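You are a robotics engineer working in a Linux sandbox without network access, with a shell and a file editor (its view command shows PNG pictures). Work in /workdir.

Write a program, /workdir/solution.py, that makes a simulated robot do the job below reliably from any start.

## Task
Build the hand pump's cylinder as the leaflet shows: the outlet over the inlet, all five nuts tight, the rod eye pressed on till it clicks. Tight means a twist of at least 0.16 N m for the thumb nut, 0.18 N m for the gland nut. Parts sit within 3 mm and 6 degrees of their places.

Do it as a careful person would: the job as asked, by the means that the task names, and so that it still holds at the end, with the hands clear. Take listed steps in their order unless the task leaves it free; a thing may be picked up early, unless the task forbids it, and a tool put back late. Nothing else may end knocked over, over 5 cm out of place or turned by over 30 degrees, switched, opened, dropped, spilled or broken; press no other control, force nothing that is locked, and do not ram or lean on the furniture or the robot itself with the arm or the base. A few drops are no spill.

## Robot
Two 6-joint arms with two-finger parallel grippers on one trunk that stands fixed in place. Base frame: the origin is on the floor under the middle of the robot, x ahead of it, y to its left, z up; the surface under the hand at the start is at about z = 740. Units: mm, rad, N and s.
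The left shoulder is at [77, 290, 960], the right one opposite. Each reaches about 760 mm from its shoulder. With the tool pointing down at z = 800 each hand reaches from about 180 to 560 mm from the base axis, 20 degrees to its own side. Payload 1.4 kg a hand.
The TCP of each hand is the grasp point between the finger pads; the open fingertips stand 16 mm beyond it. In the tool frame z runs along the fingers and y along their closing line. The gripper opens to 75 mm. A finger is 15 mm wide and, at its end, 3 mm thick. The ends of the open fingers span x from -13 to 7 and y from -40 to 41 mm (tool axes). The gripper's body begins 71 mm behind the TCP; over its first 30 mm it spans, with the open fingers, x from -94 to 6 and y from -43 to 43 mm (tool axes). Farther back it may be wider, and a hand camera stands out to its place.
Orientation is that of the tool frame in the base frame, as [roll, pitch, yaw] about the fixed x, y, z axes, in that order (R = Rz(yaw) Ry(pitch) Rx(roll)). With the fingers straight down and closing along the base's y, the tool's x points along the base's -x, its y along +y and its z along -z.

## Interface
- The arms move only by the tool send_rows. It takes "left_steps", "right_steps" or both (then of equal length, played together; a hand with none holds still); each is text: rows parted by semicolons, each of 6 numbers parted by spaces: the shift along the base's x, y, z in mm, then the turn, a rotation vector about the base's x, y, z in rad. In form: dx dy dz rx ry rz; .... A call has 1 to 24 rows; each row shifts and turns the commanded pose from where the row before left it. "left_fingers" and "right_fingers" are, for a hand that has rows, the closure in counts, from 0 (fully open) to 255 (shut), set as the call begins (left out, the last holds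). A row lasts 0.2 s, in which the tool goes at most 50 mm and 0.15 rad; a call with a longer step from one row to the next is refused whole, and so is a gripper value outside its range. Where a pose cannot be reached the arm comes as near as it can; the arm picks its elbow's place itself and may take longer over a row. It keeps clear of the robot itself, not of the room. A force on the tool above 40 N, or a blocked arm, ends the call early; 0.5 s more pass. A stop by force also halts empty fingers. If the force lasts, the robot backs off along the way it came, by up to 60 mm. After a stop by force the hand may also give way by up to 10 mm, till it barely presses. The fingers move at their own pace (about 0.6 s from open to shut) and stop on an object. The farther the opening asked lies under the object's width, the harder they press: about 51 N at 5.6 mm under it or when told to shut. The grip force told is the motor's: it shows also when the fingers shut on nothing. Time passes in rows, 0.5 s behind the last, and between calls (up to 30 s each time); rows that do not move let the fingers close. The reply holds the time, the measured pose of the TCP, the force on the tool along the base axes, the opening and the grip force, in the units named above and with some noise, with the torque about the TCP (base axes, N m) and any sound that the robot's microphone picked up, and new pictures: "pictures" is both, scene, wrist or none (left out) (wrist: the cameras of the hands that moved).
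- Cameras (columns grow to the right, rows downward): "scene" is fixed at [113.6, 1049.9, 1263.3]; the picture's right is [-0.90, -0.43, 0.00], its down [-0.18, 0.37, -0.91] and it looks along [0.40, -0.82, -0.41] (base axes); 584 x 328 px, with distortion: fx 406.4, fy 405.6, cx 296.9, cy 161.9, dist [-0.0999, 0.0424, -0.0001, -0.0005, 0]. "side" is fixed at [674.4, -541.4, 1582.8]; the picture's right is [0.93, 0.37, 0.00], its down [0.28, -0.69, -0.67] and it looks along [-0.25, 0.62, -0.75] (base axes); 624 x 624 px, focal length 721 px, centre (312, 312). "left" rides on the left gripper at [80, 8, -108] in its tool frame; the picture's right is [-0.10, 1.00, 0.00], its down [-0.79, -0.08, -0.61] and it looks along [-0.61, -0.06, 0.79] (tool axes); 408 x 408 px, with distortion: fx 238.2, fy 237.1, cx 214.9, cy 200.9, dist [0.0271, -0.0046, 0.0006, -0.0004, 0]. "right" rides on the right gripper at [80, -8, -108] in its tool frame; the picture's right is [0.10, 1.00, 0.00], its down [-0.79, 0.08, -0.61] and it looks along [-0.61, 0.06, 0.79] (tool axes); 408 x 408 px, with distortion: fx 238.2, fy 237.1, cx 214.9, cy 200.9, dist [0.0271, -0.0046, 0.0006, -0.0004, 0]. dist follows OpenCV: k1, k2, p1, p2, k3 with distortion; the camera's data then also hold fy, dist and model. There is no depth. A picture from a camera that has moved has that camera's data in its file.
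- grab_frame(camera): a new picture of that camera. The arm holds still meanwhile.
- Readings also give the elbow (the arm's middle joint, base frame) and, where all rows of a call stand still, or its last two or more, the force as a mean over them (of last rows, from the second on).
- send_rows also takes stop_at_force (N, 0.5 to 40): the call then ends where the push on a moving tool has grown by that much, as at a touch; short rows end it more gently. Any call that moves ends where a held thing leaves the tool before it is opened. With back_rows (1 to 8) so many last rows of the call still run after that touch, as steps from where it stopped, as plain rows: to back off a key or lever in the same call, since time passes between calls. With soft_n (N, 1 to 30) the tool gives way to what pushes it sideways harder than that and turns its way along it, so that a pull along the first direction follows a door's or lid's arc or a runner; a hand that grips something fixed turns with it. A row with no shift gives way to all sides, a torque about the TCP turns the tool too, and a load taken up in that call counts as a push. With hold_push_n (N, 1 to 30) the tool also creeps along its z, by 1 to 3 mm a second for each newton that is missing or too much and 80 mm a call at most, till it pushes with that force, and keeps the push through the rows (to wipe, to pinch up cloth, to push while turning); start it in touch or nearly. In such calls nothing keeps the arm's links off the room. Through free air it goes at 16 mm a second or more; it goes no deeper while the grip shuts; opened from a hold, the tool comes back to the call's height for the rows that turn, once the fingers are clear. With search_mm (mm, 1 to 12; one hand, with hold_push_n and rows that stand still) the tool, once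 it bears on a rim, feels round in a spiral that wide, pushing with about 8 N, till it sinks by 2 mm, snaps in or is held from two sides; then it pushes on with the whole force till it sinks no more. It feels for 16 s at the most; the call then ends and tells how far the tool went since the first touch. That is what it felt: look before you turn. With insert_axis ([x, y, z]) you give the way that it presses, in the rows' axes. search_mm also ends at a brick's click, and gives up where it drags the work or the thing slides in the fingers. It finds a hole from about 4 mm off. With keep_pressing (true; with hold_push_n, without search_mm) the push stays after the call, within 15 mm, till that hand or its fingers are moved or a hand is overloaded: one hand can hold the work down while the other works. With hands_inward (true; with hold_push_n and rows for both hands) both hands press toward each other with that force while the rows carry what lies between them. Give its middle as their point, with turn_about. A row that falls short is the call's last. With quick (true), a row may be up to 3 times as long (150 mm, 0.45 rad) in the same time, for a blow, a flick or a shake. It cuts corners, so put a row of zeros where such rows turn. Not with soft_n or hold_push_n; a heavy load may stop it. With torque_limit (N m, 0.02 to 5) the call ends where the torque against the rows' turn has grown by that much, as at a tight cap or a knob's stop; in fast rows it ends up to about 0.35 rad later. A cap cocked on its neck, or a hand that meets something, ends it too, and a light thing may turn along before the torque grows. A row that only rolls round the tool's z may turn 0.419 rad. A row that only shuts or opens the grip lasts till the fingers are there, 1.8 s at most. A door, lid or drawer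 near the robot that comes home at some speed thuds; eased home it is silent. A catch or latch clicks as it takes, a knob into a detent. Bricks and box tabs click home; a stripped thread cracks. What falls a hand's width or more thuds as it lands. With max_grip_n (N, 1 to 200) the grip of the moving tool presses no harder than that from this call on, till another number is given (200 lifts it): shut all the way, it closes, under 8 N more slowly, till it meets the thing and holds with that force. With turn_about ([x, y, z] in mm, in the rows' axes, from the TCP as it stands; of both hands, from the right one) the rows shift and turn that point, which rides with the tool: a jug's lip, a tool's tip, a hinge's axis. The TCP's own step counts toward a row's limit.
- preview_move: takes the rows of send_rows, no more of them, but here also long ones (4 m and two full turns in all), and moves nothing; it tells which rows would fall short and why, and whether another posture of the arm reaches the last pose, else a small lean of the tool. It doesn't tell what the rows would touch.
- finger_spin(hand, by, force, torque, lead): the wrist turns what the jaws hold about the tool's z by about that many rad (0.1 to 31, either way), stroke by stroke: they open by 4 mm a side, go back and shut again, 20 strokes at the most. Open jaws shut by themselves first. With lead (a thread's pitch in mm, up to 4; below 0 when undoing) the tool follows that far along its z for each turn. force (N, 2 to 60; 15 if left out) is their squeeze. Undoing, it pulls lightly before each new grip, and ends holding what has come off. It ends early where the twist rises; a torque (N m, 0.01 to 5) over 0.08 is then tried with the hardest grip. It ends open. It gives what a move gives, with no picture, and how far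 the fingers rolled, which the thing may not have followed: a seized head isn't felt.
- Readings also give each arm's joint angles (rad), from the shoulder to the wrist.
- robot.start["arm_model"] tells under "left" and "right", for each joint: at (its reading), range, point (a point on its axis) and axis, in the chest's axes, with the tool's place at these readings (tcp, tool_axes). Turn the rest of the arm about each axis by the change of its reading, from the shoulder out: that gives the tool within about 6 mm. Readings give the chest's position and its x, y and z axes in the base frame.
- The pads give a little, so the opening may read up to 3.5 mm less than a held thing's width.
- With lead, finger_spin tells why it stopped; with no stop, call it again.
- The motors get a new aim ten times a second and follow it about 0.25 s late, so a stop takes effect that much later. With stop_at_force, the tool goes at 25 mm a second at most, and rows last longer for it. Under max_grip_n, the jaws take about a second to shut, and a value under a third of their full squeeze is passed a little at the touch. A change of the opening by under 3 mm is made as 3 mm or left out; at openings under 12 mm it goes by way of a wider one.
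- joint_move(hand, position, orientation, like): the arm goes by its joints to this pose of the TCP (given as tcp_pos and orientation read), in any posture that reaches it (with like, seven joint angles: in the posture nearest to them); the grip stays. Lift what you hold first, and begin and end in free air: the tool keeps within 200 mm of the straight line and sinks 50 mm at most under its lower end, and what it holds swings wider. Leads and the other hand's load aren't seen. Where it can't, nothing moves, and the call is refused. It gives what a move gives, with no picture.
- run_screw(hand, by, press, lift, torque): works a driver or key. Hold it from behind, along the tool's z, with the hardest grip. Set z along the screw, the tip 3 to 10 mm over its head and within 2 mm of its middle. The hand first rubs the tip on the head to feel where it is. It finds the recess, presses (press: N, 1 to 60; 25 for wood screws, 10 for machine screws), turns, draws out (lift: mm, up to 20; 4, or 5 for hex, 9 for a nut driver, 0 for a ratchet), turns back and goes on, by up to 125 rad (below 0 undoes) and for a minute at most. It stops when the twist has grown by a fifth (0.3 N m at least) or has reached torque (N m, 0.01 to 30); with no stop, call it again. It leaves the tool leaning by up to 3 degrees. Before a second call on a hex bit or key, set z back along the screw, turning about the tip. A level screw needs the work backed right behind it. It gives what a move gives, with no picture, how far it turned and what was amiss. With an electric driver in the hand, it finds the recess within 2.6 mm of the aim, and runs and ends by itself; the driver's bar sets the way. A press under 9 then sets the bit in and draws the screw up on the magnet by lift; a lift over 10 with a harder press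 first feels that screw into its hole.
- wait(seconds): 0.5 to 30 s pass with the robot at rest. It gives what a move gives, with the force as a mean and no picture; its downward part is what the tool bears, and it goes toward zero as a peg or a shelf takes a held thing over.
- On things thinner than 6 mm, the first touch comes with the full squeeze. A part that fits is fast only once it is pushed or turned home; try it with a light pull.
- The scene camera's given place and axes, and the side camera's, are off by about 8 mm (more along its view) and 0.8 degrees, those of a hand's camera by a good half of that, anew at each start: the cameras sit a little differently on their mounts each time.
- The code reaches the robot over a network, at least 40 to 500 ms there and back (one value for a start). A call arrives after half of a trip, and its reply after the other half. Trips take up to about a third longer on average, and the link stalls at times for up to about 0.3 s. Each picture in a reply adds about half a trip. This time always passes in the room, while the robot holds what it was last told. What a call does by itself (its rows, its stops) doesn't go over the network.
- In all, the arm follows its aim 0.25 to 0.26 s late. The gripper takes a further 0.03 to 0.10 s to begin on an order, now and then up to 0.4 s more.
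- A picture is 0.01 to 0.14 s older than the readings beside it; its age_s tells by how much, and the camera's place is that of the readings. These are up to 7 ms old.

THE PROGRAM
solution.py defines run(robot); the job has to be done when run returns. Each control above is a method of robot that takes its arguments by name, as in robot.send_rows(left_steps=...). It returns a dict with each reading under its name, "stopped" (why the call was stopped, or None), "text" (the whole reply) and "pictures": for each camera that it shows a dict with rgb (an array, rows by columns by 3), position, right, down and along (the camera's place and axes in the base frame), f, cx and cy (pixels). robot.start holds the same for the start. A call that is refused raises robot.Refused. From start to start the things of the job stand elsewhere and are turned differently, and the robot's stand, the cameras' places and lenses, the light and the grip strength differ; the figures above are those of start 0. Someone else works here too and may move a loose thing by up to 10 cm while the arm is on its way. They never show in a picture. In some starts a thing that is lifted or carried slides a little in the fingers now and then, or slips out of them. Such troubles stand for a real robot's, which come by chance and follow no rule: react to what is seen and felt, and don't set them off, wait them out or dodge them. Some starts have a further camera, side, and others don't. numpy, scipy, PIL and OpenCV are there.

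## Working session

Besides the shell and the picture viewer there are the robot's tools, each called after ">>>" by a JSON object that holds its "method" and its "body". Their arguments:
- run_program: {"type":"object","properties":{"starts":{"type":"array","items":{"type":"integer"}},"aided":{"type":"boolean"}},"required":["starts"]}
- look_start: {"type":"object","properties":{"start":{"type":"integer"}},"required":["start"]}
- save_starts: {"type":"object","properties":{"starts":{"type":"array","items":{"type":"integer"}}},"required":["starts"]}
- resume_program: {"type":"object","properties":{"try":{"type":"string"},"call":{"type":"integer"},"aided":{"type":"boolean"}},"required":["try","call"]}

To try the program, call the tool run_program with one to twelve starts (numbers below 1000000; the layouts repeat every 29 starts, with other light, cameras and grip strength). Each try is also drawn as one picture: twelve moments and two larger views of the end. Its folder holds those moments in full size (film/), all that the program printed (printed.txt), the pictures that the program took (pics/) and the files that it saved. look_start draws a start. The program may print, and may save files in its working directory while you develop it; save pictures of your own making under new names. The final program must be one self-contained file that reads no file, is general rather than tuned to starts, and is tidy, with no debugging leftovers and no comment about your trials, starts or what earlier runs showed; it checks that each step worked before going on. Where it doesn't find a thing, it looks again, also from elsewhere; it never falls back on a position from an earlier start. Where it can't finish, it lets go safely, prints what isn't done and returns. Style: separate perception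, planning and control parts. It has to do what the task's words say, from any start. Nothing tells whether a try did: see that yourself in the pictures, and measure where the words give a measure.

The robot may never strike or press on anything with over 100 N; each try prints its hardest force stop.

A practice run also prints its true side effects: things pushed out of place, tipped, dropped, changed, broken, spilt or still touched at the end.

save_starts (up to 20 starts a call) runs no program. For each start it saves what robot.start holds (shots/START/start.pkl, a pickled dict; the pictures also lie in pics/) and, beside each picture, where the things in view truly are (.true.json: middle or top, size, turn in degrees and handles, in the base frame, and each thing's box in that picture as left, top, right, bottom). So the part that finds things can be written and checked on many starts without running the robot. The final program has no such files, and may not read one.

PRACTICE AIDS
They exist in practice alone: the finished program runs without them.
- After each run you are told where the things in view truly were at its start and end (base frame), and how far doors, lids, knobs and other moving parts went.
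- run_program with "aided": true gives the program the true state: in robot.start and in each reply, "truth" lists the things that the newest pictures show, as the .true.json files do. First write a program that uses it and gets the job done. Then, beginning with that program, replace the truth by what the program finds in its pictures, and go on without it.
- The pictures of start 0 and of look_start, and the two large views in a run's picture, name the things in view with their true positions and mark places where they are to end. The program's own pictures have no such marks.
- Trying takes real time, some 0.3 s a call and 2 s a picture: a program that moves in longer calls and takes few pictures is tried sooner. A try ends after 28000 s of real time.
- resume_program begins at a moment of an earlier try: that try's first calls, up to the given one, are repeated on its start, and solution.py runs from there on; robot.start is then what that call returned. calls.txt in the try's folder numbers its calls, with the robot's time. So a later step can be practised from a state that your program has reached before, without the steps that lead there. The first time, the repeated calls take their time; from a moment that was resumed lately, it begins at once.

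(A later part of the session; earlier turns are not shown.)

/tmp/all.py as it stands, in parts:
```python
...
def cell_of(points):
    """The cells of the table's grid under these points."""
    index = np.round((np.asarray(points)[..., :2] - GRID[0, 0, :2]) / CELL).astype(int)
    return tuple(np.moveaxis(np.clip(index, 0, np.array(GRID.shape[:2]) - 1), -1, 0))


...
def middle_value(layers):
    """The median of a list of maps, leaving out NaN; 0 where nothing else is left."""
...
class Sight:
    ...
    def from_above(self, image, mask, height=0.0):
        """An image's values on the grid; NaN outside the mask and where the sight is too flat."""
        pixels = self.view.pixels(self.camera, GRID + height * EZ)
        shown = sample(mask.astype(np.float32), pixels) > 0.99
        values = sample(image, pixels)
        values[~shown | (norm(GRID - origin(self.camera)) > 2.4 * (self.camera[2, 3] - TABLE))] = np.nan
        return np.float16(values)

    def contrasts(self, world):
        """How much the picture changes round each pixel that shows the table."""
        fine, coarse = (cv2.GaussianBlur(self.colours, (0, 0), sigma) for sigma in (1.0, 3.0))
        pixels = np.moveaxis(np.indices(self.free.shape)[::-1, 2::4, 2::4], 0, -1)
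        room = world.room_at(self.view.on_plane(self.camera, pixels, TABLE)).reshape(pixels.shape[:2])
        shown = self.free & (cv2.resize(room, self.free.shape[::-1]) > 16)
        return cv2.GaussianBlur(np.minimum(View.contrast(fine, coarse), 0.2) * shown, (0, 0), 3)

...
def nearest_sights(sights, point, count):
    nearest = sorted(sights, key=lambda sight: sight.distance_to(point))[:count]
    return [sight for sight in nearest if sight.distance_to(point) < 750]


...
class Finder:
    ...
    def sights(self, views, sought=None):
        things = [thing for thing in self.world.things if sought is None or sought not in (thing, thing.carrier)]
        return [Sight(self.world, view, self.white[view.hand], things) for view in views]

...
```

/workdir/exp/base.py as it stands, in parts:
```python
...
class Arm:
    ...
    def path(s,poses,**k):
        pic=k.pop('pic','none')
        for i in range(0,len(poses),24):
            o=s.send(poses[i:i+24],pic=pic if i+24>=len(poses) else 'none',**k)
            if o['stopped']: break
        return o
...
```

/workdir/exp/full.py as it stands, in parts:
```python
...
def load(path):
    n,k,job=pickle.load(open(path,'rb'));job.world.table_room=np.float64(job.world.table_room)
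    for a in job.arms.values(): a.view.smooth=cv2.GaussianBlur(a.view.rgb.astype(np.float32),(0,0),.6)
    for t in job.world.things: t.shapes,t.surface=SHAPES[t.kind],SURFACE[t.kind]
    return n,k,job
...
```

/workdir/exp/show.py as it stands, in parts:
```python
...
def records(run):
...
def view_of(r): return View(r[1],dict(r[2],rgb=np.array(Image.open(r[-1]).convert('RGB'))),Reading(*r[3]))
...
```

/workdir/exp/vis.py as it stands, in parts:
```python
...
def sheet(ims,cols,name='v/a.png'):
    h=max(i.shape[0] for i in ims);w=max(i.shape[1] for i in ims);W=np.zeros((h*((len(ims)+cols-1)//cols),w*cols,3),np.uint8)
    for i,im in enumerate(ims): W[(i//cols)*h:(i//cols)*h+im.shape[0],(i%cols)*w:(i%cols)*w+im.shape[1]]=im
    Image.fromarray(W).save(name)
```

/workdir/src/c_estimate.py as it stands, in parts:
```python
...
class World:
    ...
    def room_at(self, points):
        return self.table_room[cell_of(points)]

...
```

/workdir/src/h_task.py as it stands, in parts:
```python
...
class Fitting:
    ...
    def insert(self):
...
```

View /workdir/v/a.png

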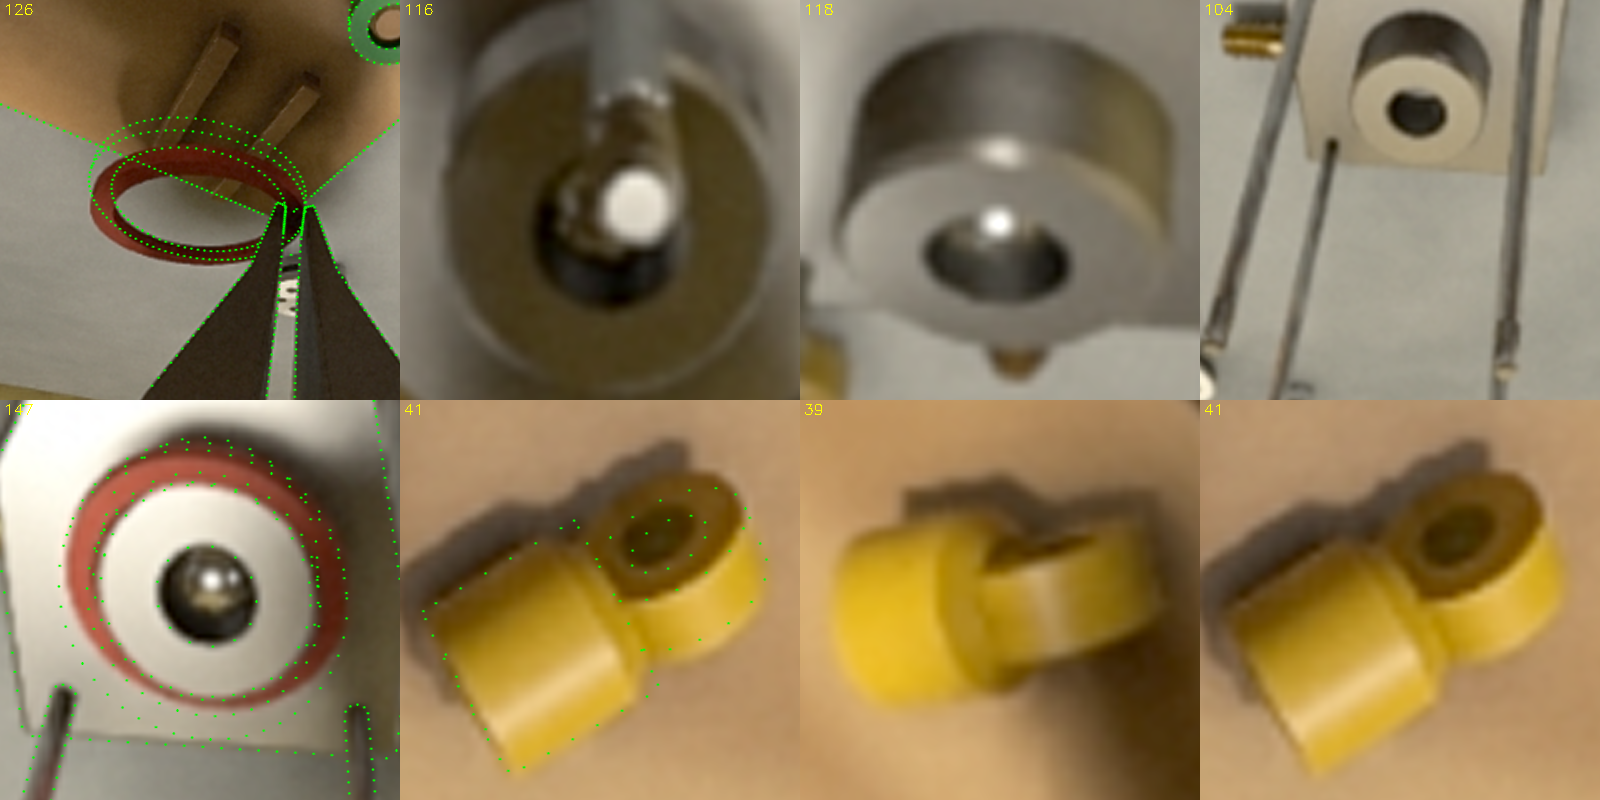

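```bash
cd /workdir && cat exp/dims.py | head -24; cat > /tmp/t.py <<'EOF'
import sys;sys.path.insert(0,'/workdir/exp')
from show import *
import full;lib.log=lambda *a:None
R=records('030');n,k,job=full.load('/workdir/runs/030_start0/ck_90.pkl');W=job.world;F=job.finder
V=[view_of(r) for r in R if r[0]<=24];print(len(V))
W.things=[t for t in W.things if t.kind in LARGE+['board']]
S=F.sights(V)
layers = [s.from_above(s.contrasts(W), ~ndimage.binary_opening(~s.free, iterations=5), 12) for s in S]
c=cv2.GaussianBlur(middle_value(layers), (0, 0), 1.5);p=np.array([343,-238,747.])
print([float(l[cell_of(p)].round(3)) for l in layers],W.room_at(p))
im=np.dstack([np.clip(c*6000,0,255)]*3).astype(np.uint8);im[(W.table_room>0)&(W.table_room<4)]=(255,0,0)
sheet([im[::-1,::-1]]+[s.view.rgb for s in nearest_sights(S,p,2)],3)
EOF
python3 /tmp/t.py
```

```text
from ins import *
from scipy.spatial import cKDTree
def fitdims(cases,make,D):
    """cases: (world,view,thing)"""
    keys=list(D);Ts=[W.pose_of(t) for W,v,t in cases]
    for reach in (4,3,2.5,2,1.5,1.5):
        n=len(keys);H=np.zeros((n+6*len(cases),)*2);b=np.zeros(len(H));S=make(D);S2=[make({**D,k:D[k]+.2}) for k in keys];qs=[]
        for i,(W,v,t) in enumerate(cases):
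            T=Ts[i];cam=W.camera_of(v);o=W.outline(v,S,T,t,1.5)
            if len(o.points)<20: continue
            px,nn=v.projected(cam,o);off,w=v.nearest_edges(px,nn,reach);qs.append(np.mean(w*np.exp(-off**2)));w=w/(1+(off/(.3*reach))**2)
            J=(v.flow(cam,o.points,origin(T))*nn[...,None]).sum(1);eye=apply(inverse(T),origin(cam));A=[]
            for s2 in S2:
                P=apply(T,joined(s.edges(eye,.05) for s in s2)[0]);d=P[cKDTree(P).query(o.points)[1]]-o.points;d-=o.directions*(d*o.directions).sum(1)[:,None]
                A.append((J[:,:3]*d).sum(1)/.2)
            A=np.c_[np.array(A).T,J];ix=np.r_[0:n,n+6*i:n+6*i+6];H[np.ix_(ix,ix)]+=A.T@(A*w[:,None]);b[ix]+=A.T@(w*off)
        H+=np.diag(np.r_[np.ones(n)*.3,np.tile([.3,.3,.3,3e3,3e3,3e3],len(cases))]);x=np.linalg.solve(H,b)
        for i,k in enumerate(keys): D[k]+=x[i]
        Ts=[nudged(T,x[n+6*i:n+6*i+6]) for i,T in enumerate(Ts)]
    sd=np.sqrt(np.diag(np.linalg.inv(H)))
    print({k:f'{v:.2f}±{s:.2f}' for (k,v),s in zip(D.items(),sd)},np.round(qs,2));return Ts
def ck(path,kind,hand='left',i=0):
    j=pickle.load(open('/workdir/runs/'+path,'rb'))[1];return j.world,j.arms[hand].view,j.world.every(kind)[i]
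if __name__=='__main__':
24
[0.0, 0.14501953125, nan, 0.1719970703125, 0.1800537109375, 0.1529541015625, 0.0, nan, 0.0, 0.0469970703125, 0.0, 0.0, 0.0, 0.0, 0.0, 0.0, 0.0, 0.0, 0.155029296875, 0.0, 0.1669921875, 0.1629638671875, 0.1639404296875, 0.0] 92.1875
```

View /workdir/v/a.png

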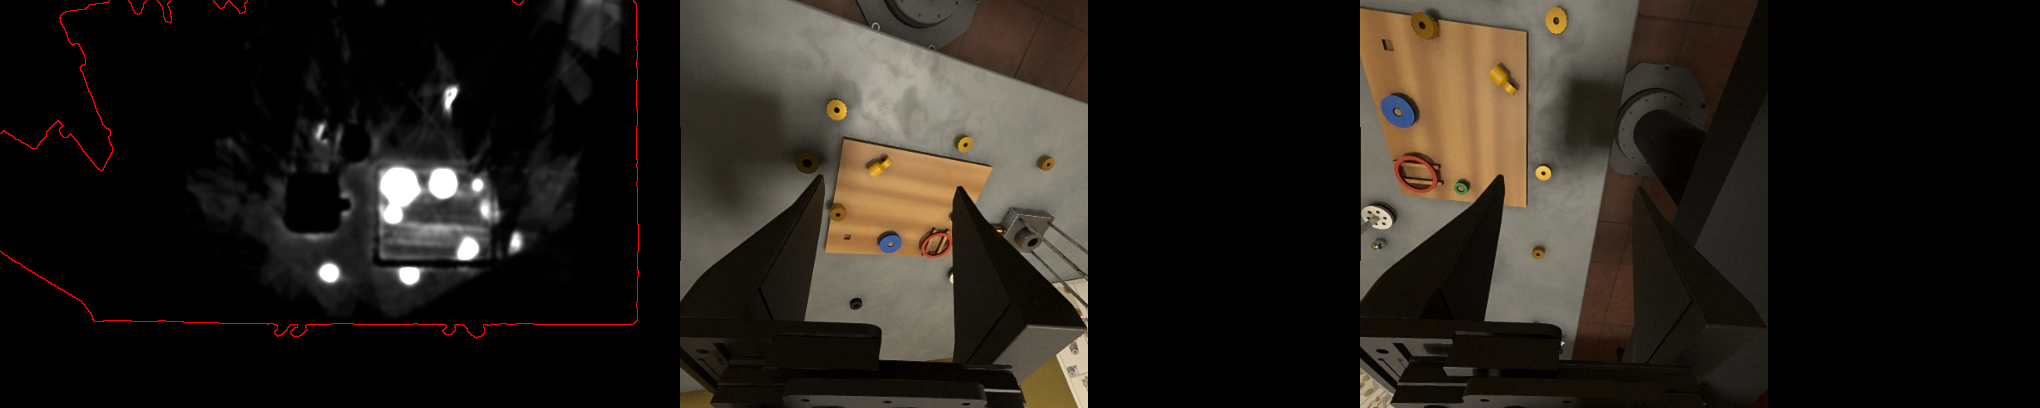

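```bash
cd /workdir; wc -l src/*.py; cat src/a_geometry.py src/b_models.py
```

```text
   220 src/a_geometry.py
   257 src/b_models.py
   469 src/c_estimate.py
   329 src/d_detect.py
   408 src/e_plan.py
   168 src/f_control.py
   271 src/g_hands.py
   373 src/h_task.py
  2495 total
"""Builds the hand pump's cylinder from its loose parts.

Sections: geometry and kinematics; models of the parts and the hand; perception
(one filter for the arms' errors and the parts' poses, and the search for parts);
planning (clearance, paths, grasps); control (soft-joint motion); the task's steps.
Units are mm, rad, N and s, and poses are 4 x 4 matrices in the base frame.
"""
import itertools
from collections import namedtuple
from functools import lru_cache

import cv2
import numpy as np
from scipy import ndimage
from scipy.optimize import least_squares
from scipy.sparse.csgraph import shortest_path
from scipy.spatial import ConvexHull, KDTree
from scipy.spatial.transform import Rotation

# ======================================================================================
# Geometry and kinematics
# ======================================================================================

EX, EY, EZ = np.eye(3)
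TABLE, CELL = 740.0, 2.0
GRID = np.stack(np.meshgrid(np.arange(130, 900, CELL), np.arange(-600, 760, CELL), TABLE, indexing="ij"), -1)[:, :, 0]
SIDE, OTHER = {"left": 1, "right": -1}, {"left": "right", "right": "left"}
JOINT_LOW = np.array([-2.583, -1.536, 0.035, -1.536, 0.035, -2.059]) + 0.105
JOINT_HIGH = np.array([3.019, 2.059, 3.054, 1.536, 3.107, 2.059]) - 0.105
FINGERS_DOWN = np.diag([-1.0, 1.0, -1.0])
UPPER_ARM, FOREARM, WRIST_DROP = 264.0, np.array([245.0, 0.0, 60.0]), 74.0
WRIST_TO_TCP = np.array([-44.0, 0.0, -166.3])


def log(*a):  #DBG
    print(*[np.round(x, 2) if isinstance(x, (float, np.ndarray, np.floating)) else x for x in a])  #DBG
#DBG
#DBG
def norm(v):
    return np.linalg.norm(v, axis=-1)


def unit(v):
    return v / (norm(v)[..., None] + 1e-12)


def skew(v):
    return np.cross(np.eye(3), np.asarray(v, float)[..., None, :])


def turn(vector):
    """Rotation matrices for rotation vectors."""
    angle = norm(vector)[..., None, None] + 1e-12
    k = skew(vector) / angle
    return np.eye(3) + np.sin(angle) * k + (1 - np.cos(angle)) * k @ k


def about(axis, angle):
    return turn(np.asarray(angle, float)[..., None] * axis)


def turn_vector(R):
    return Rotation.from_matrix(R).as_rotvec()


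def turn_between(a, b):
    """The shortest rotation that takes direction a to direction b."""
    axis = np.cross(a, b)
    return turn(unit(axis + 1e-9 * EX) * np.arctan2(norm(axis), a @ b))


def wrap(angle, period=2 * np.pi):
    return (angle + period / 2) % period - period / 2


def pose(p=(0, 0, 0), R=np.eye(3)):
    p = np.asarray(p, float)
    T = np.zeros(np.broadcast_shapes(p.shape[:-1], R.shape[:-2]) + (4, 4))
    T[..., :3, :3], T[..., :3, 3], T[..., 3, 3] = R, p, 1
    return T


def origin(T):
    return T[..., :3, 3]


def axes(T):
    return T[..., :3, :3]


def yaw_of(T):
    return np.arctan2(T[..., 1, 0], T[..., 0, 0])


def tilt_of(T):
    return np.arccos(np.clip(T[..., 2, 2], -1, 1))


def inverse(T):
    R = np.swapaxes(axes(T), -1, -2)
    return pose(-(R @ origin(T)[..., None])[..., 0], R)


def apply(T, points):
    """Points (n x 3, or one) carried by a pose or by each of a stack of poses."""
    points = np.asarray(points, float)
    if points.ndim == 1:
        return axes(T) @ points + origin(T)
    return points @ np.swapaxes(axes(T), -1, -2) + origin(T)[..., None, :]


def shifted(T, shift):
    return pose(origin(T) + shift, axes(T))


def nudged(T, motion):
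    """The pose shifted by motion[:3] and turned about its own origin by motion[3:]."""
    return pose(origin(T) + motion[..., :3], turn(motion[..., 3:]) @ axes(T))


def motion_between(A, B):
    return np.r_[origin(B) - origin(A), turn_vector(axes(B) @ axes(A).T)]


def lever(offset):
    """Carries a small motion from one point to the point at this offset from it."""
    L = np.eye(6)
    L[:3, 3:] = -skew(offset)
    return L


def cell_of(points):
    """The cells of the table's grid under these points."""
    index = np.round((np.asarray(points)[..., :2] - GRID[0, 0, :2]) / CELL).astype(int)
    return tuple(np.moveaxis(np.clip(index, 0, np.array(GRID.shape[:2]) - 1), -1, 0))


def arm_base(hand):
    return np.array([60.0, 300.0 * SIDE[hand], 960.0])


def heading(hand, point):
    offset = np.asarray(point)[..., :2] - arm_base(hand)[:2]
    return np.arctan2(offset[..., 1], offset[..., 0])


def reach_of(hand, point):
    return norm(np.asarray(point)[..., :2] - arm_base(hand)[:2])


def tool_axes(yaw, pitch=0.0, roll=0.0):
    """Fingers down, then leaning toward the direction yaw by pitch, the camera behind."""
    return about(EZ, yaw) @ about(EY, -np.asarray(pitch)) @ about(EZ, roll) @ FINGERS_DOWN


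def chain(hand, q):
    """A point on each joint's axis, each axis, and the tool's pose."""
    s, q = SIDE[hand], np.moveaxis(np.asarray(q, float), -1, 0)
    R1 = about(EZ, -s * q[0])
    R2 = R1 @ about(EY, q[1])
    R3 = R2 @ about(EY, q[2] - np.pi / 2)
    R4 = R3 @ about(EY, q[3] - np.pi / 2)
    R5 = R4 @ about(EX, s * (q[4] - np.pi / 2))
    R6 = R5 @ about(EZ, s * q[5])
    shoulder = arm_base(hand) + 20 * R1[..., 0]
    elbow = shoulder + UPPER_ARM * R2[..., 2]
    fore = elbow + R3 @ FOREARM
    wrist = fore - WRIST_DROP * R4[..., 2]
    points = np.stack([shoulder - 20 * R1[..., 0], shoulder, elbow, fore, wrist, wrist], -2)
    spins = np.stack([-s * R1[..., 2], R1[..., 1], R1[..., 1], R1[..., 1],
                      s * R4[..., 0], s * R5[..., 2]], -2)
    return points, spins, pose(wrist + R6 @ WRIST_TO_TCP, R6 @ FINGERS_DOWN)


def forward(hand, q):
    return chain(hand, q)[2]


def jacobian(hand, q):
    points, spins, T = chain(hand, q)
    return np.vstack([np.cross(spins, origin(T) - points).T, spins.T])


def joints_for(hand, T):
    """Joint angles for tool poses; NaN where the arm is too short."""
    s, R = SIDE[hand], axes(T) @ FINGERS_DOWN
    wrist = origin(T) - R @ WRIST_TO_TCP - arm_base(hand)
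    yaw = np.arctan2(wrist[..., 1], wrist[..., 0])
    M = about(EZ, -yaw) @ R
    lean = np.arcsin(np.clip(-M[..., 1, 2], -1, 1))
    pitch = np.arctan2(M[..., 0, 2], M[..., 2, 2])
    roll = np.arctan2(M[..., 1, 0], M[..., 1, 1])
    r = norm(wrist[..., :2]) - 20 + WRIST_DROP * np.sin(pitch)
    z = wrist[..., 2] + WRIST_DROP * np.cos(pitch)
    fore = norm(FOREARM)
    cosine = (r * r + z * z - UPPER_ARM ** 2 - fore ** 2) / (2 * UPPER_ARM * fore)
    bend = np.arccos(np.where(abs(cosine) < 1, cosine, np.nan))
    q2 = np.arctan2(r, z) - np.arctan2(fore * np.sin(bend), UPPER_ARM + fore * cosine)
    q3 = bend + np.arctan2(FOREARM[2], FOREARM[0])
    return np.stack([-s * yaw, q2, q3, pitch - q2 - q3 + np.pi, s * lean + np.pi / 2, s * roll], -1)


def joint_room(q):
    """Distance to the nearest joint limit or to the stretched elbow; negative if beyond."""
    room = np.minimum(q - JOINT_LOW, JOINT_HIGH - q).min(-1)
    return np.nan_to_num(np.minimum(room, q[..., 2] - 0.45), nan=-1.0)


def gravity_torque(hand, q):
    """What the links' weight puts on each joint, in N m."""
    points, spins, T = chain(hand, q)
    p = np.moveaxis(points, -2, 0)
    masses = [(1.47, (p[1] + p[2]) / 2), (0.98, (p[2] + p[3]) / 2), (0.47, 0.3 * p[3] + 0.7 * p[4]),
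              (0.4, p[4] + 20 * T[..., :3, 2]), (0.7, p[4] + 80 * T[..., :3, 2])]
    torque = np.zeros(np.shape(q))
    for link, (mass, centre) in enumerate(masses):
        moment = np.cross(centre[..., None, :] - points, -9.81e-3 * mass * EZ)
        torque += (moment * spins).sum(-1) * (np.arange(6) <= link + 1)
    return torque


# ======================================================================================
# Models of the parts and of the hand
# ======================================================================================


def along_segment(a, b, step):
    """Evenly spread points on a segment, and its direction at each."""
    a, b = np.asarray(a, float), np.asarray(b, float)
    count = max(1, int(round(norm(b - a) / step)))
    return a + (np.arange(count)[:, None] + 0.5) / count * (b - a), np.tile(unit(b - a), (count, 1))


def joined(pieces):
    """One array of points and one of directions out of several such pairs."""
    pieces = list(pieces) + [(np.zeros((0, 3)), np.zeros((0, 3)))]
    return np.vstack([p[0] for p in pieces]), np.vstack([p[1] for p in pieces])


class Tube:
    """A cylinder, bored or solid, round the z axis of its frame."""

    def __init__(self, radius, low, high, bore=0.0, frame=pose(), opaque=True, rims=(True, True)):
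        self.radius, self.low, self.high, self.bore = radius, low, high, bore
        self.frame, self.into, self.opaque, self.rims = frame, inverse(frame), opaque, rims

    def edges(self, eye, step):
        """Points and directions of the outline that an eye at this place sees."""
        eye, pieces = apply(self.into, eye), []

        def rim(radius, z, whole):
            count = max(10, int(2 * np.pi * radius / step))
            angle = (np.arange(count) + 0.5) * 2 * np.pi / count
            out = np.c_[np.cos(angle), np.sin(angle), 0 * angle]
            out = out if whole else out[out @ eye > radius]
            pieces.append((radius * out + z * EZ, np.cross(EZ, out)))

        ends = (self.low, eye[2] < self.low), (self.high, eye[2] > self.high)
        for shown, (z, facing) in zip(self.rims, ends):
            if shown:
                rim(self.radius, z, facing or not self.opaque)
                if self.bore and facing:
                    rim(self.bore, z, True)
        if norm(eye[:2]) > 1.05 * self.radius and self.high > self.low:
            for sign in (1, -1):
                angle = np.arctan2(eye[1], eye[0]) + sign * np.arccos(self.radius / norm(eye[:2]))
                foot = self.radius * np.array([np.cos(angle), np.sin(angle), 0])
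                pieces.append(along_segment(foot + self.low * EZ, foot + self.high * EZ, step))
        points, directions = joined(pieces)
        return apply(self.frame, points), directions @ axes(self.frame).T

    def hides(self, points, eye, grow):
        """Which points this shape, grown by some mm, hides from the eye."""
        if not self.opaque or self.bore > 15 or self.high == self.low:
            return np.zeros(len(points), bool)
        p = apply(self.into, points)
        d = apply(self.into, eye) - p + 1e-9
        a = (d[:, :2] ** 2).sum(1)
        b = (p[:, :2] * d[:, :2]).sum(1) / a
        spread = b * b - ((p[:, :2] ** 2).sum(1) - (self.radius + grow) ** 2) / a
        half = np.sqrt(np.maximum(spread, 0))
        ends = (np.array([[self.low - grow], [self.high + grow]]) - p[:, 2]) / d[:, 2]
        enter = np.maximum(np.maximum(-b - half, ends.min(0)), 0)
        return (spread > 0) & (enter < np.minimum(np.minimum(half - b, ends.max(0)), 1))

    def distance(self, points):
        p = apply(self.into, points)
        r = norm(p[:, :2])
        across = np.maximum(r - self.radius, self.bore - r) if self.bore > 15 else r - self.radius
        d = np.stack([across, np.maximum(self.low - p[:, 2], p[:, 2] - self.high)], -1)
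        return norm(np.maximum(d, 0)) + np.minimum(d.max(-1), 0)

    def surface(self, step):
        count = max(6, int(2 * np.pi * self.radius / step))
        angle, z = np.meshgrid(np.arange(count) * 2 * np.pi / count,
                               np.linspace(self.low, self.high, 2 + int((self.high - self.low) / step)))
        points = np.stack([self.radius * np.cos(angle), self.radius * np.sin(angle), z], -1)
        return apply(self.frame, points.reshape(-1, 3))


class Ball:
    opaque = True

    def __init__(self, radius):
        self.radius, self.centre = radius, radius * EZ

    def edges(self, eye, step):
        sight, ratio = unit(eye - self.centre), min(self.radius / norm(eye - self.centre), 1)
        count = max(10, int(2 * np.pi * self.radius / step))
        out = about(sight, np.arange(count) * 2 * np.pi / count) @ unit(np.cross(sight, [0.3, 0.1, 0.01]))
        points = self.centre + self.radius * (ratio * sight + np.sqrt(1 - ratio ** 2) * out)
        return points, np.cross(sight, out)

    def hides(self, points, eye, grow):
        d = eye - points
        t = np.clip(((self.centre - points) * d).sum(1) / (d * d).sum(1), 0, 1)
        return norm(points + d * t[:, None] - self.centre) < self.radius + grow

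    def distance(self, points):
        return norm(points - self.centre) - self.radius

    def surface(self, step):
        ways = np.array([v for v in itertools.product((-1.0, 0.0, 1.0), repeat=3) if any(v)])
        return self.centre + self.radius * unit(ways)


class Solid:
    """A convex solid, given by its corners."""

    opaque = True

    def __init__(self, corners):
        self.corners = np.array(corners, float)
        self.planes = np.unique(ConvexHull(self.corners).equations.round(6), axis=0)
        on = abs(self.corners @ self.planes[:, :3].T + self.planes[:, 3]) < 1e-2
        self.ridges = [(i, j, on[i] & on[j]) for i, j in itertools.combinations(range(len(on)), 2)
                       if (on[i] & on[j]).sum() > 1]

    def edges(self, eye, step):
        facing = self.planes @ np.r_[eye, 1] > 0
        return joined(along_segment(self.corners[i], self.corners[j], step)
                      for i, j, faces in self.ridges if facing[faces].any())

    def hides(self, points, eye, grow):
        height = points @ self.planes[:, :3].T + self.planes[:, 3] - grow
        rate = (eye - points) @ self.planes[:, :3].T + 1e-9
        t = -height / rate
        return np.where(rate < 0, t, 0).max(1, initial=0) < np.where(rate > 0, t, 1).min(1, initial=1)

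    def distance(self, points):
        return (points @ self.planes[:, :3].T + self.planes[:, 3]).max(1)

    def surface(self, step):
        ridges = joined(along_segment(self.corners[i], self.corners[j], step) for i, j, _ in self.ridges)
        return np.vstack([self.corners, ridges[0]])


def block(xs, ys, zs):
    return Solid(list(itertools.product(xs, ys, zs)))


def ring(radius, z, place=(0, 0, 0)):
    """The rim of a hole in a flat face."""
    return Tube(radius, z, z, frame=pose(place), opaque=False, rims=(False, True))


def pipe(height):
    return Tube(5.6, 45, 70, frame=pose(height * EZ, about(EY, np.pi / 2)), rims=(False, True))


# Each part's frame lies in the middle of its underside, with z up as it is built in.
# The pipes of the foot and of the head point along x.
ROD_PLACES = np.array([[34.0, 34, 0], [-34, 34, 0], [-34, -34, 0], [34, -34, 0]])
PLATE_TOP, BOSS_TOP, ROD_TOP, PISTON_TOP, BOARD_TOP = 22.9, 44.0, 168.0, 206.5, 12.0
EYE_RING = pose(24 * EZ, about(EX, np.pi / 2))
SHAPES = {
    "foot": [block((-44.5, 44.5), (-44.5, 44.5), (0.5, PLATE_TOP)), Tube(22.5, PLATE_TOP, 42.5), pipe(13.0),
             Tube(20.9, 42.5, BOSS_TOP, 10.0, rims=(False, True))]
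    + [Tube(2.8, PLATE_TOP, ROD_TOP, frame=pose(place)) for place in ROD_PLACES],
    "ball": [Ball(9.2)],
    "barrel seal": [Tube(28.4, 0, 4, 23.0)],
    "barrel": [Tube(26.7, 0, 115, 23.0, opaque=False)],
    "piston": [Tube(22.4, 0, 15), Tube(4.7, 15, 163)],
    "disc": [Tube(19.0, 0, 4, 5.5)],
    "head": [block((-45, 45), (-45, 45), (5, 18.8)), Tube(9.8, 18.8, 35, 5.6), pipe(11.8)]
    + [ring(4.0, 18.8, place) for place in ROD_PLACES],
    "thumb nut": [Tube(11.1, 4, 14, 2.9), Tube(6.5, 0, 4, 2.9, rims=(True, False))],
    "gland seal": [Tube(9.8, 0, 5, 5.6)],
    "gland nut": [Tube(14.4, 0, 17, 5.2), ring(10.0, 0)],
    "buffer": [Tube(11.8, 0, 10, 5.2)],
    "eye": [Tube(9.0, 0, 17), Tube(8.0, -3, 3, 4.0, frame=EYE_RING), ring(5.0, 0)],
    "lump": [Tube(16.0, 0, 18)],  # stands in for a small part that is taken anyhow
    "board": [block((-115, 115), (-95, 95), (0, BOARD_TOP))],
}
PARTS = ["foot", "head", "piston", "barrel", "ball", "barrel seal", "disc", "gland seal", "gland nut", "buffer",
         "eye"] + 4 * ["thumb nut"]
LARGE, SEALS = PARTS[:4], ("barrel seal", "disc", "gland seal")
TWO_WAY = SEALS + ("barrel", "buffer")  # alike at both ends
KEYED, DROPPED = ("foot", "head"), ("ball", "barrel seal")  # not round; out of the hand's reach between the rods
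# The angles between a part's axis and the vertical at which it rests on a flat top.
RESTS = {"barrel": (0, 90), "piston": (0, 97), "buffer": (0, 90), "thumb nut": (0, 90, 180),
         "gland nut": (0, 90, 180), "eye": (0, 90)}
# The least and the most of a part's two tints and of its brightness against its surroundings.
COLOURS = {"ball": ((0, 0, -0.7), (0.15, 0.3, 0.1)), "barrel seal": ((0.7, 0, -0.4), (1.3, 0.35, 0.7)),
           "disc": ((-0.8, -0.9, -0.3), (-0.3, -0.4, 0.7)), "gland seal": ((-1.1, 0.3, -0.7), (-0.25, 0.8, 0.3)),
           "buffer": ((-0.1, -0.1, -2.2), (0.15, 0.2, -0.8)), "thumb nut": ((0.15, 0.65, -1), (0.5, 1.7, 0.7)),
           "gland nut": ((0, -0.05, -0.8), (0.2, 0.5, 0.5)), "eye": ((0.2, 0.9, -0.2), (0.4, 2.2, 0.6)),
           "barrel": ((-0.1, -0.05, -0.3), (-0.02, 0.08, 0.05))}
# The heights of a part's underside over the foot's: where it is clear above the pump, where it meets an
# opening or a rod's end, where it is let go and where it then rests. Then the hardest push that it gets,
# and the price of holding it at a slant.
Seat = namedtuple("Seat", "above entries release rest push slant")
SEATS = {
    "ball": Seat(185, (), 92, 25, 0, 10),
    "barrel seal": Seat(185, (), 100, 42, 0, 8),
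    "barrel": Seat(185, (), 27, 27, 28, 2),
    "piston": Seat(185, (142,), 44, 44, 20, 2),
    "disc": Seat(222, (PISTON_TOP,), 185, 60, 6, 5),
    "head": Seat(222, (PISTON_TOP, ROD_TOP - 5), 137, 137, 20, 4),
    "thumb nut": Seat(184, (ROD_TOP,), 162, 162, 3, 5),
    "gland seal": Seat(222, (PISTON_TOP,), 176, 175, 22, 6),
    "gland nut": Seat(222, (193,), 169, 169, 16, 5),
    "buffer": Seat(222, (PISTON_TOP,), 182, 182, 25, 6),
    "eye": Seat(222, (PISTON_TOP,), 193, 193, 32, 8),
}
LEAFLET_WIDTH, LEAFLET_SECTION = 420.0, ((-6, 0), (92, 270), (200, 0))
SURFACE = {kind: np.vstack([shape.surface(7.0) for shape in shapes]) for kind, shapes in SHAPES.items()}
MIDDLE = {kind: EZ * points[:, 2].max() / 2 for kind, points in SURFACE.items()}

# A finger's section at each level z of the tool frame: x of its back and front, and its thickness.
FINGER = np.array([[16.0, -6, 5, 2.7], [2, -18.6, 5, 5.2], [-11, -30, 5, 7.6],
                   [-40, -58, 5.3, 19.5], [-55, -88, 6, 24]])
# The line of a finger that its own camera sees against the background; y counts from the pad.
FINGER_LINE = np.array([[-47.0, 2.0, -29.6], [-18.6, 0.15, 1.9], [-5.6, 0.1, 15.8], [4.3, 0.15, 16.1],
                        [4.95, 2.7, 16.5], [5.1, 7.6, -11.3], [5.3, 22.3, -47.2]])
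FINGER_SOLIDS = [Solid([(x, y, z) for z, back, front, thick in FINGER[i:i + 2]
                        for x in (back, front) for y in (0, thick)]) for i in range(len(FINGER) - 1)]
PALM = block((-94, 7), (-70, 70), (-110, -55))
MOUNTS = {"left": pose([79.3, 7.8, -108.1], turn(np.array([-0.4965, -0.5472, 1.6017]))),
          "right": pose([79.3, -9.0, -108.0], turn(np.array([-0.5336, -0.4836, 1.4156])))}


@lru_cache(maxsize=None)
def hand_spheres(hand, width):
    """The hand as spheres in the tool frame: rows of x, y, z and radius."""
    rows = []
    for z in np.r_[16:-12:-4.0, -15:-56:-5.0]:
        back, front, thick = (np.interp(-z, -FINGER[:, 0], FINGER[:, k]) for k in (1, 2, 3))
        xs, ys = np.linspace(back, front, int((front - back) / 5) + 2), np.linspace(0, thick, int(thick / 4.5) + 2)
        rows += [(x, side * (width / 2 + y), z, 0) for x in xs for y in ys for side in (1, -1)
                 if x in (back, front) or y in (0, thick)]
    half = max(46, width / 2 + 25)
    rows += [(x, y, z, 6) for x in np.linspace(-88, 0, 11) for y in np.linspace(6 - half, half - 6, 11)
             for z in (-62, -76, -90) if z == -62 or x in (-88, 0) or abs(y) > half - 7]
    rows += [(-45, 0, z, 34) for z in (-105, -130, -155, -180)]
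    rows += [(x, 8 * SIDE[hand], -122, 9) for x in range(0, 70, 12)] + [(83, 8 * SIDE[hand], -116, 17)]
    return np.array(rows, float)


class FingerPair:
    """Both fingers at some opening, as the hand's own camera sees them."""

    def __init__(self, width):
        self.width = width

    def edges(self, eye, step):
        lines = [(FINGER_LINE + EY * self.width / 2) * [1, side, 1] for side in (1, -1)]
        return joined(along_segment(a, b, step / 3 if norm(b - a) < 13 else step)
                      for line in lines for a, b in zip(line, line[1:]))

    def hides(self, points, eye, grow):
        hidden = PALM.hides(points, eye, grow)
        for side, solid in itertools.product((1, -1), FINGER_SOLIDS):
            mirror, gap = np.array([1, side, 1]), EY * self.width / 2
            hidden |= solid.hides(points * mirror - gap, eye * mirror - gap, grow)
        return hidden
```

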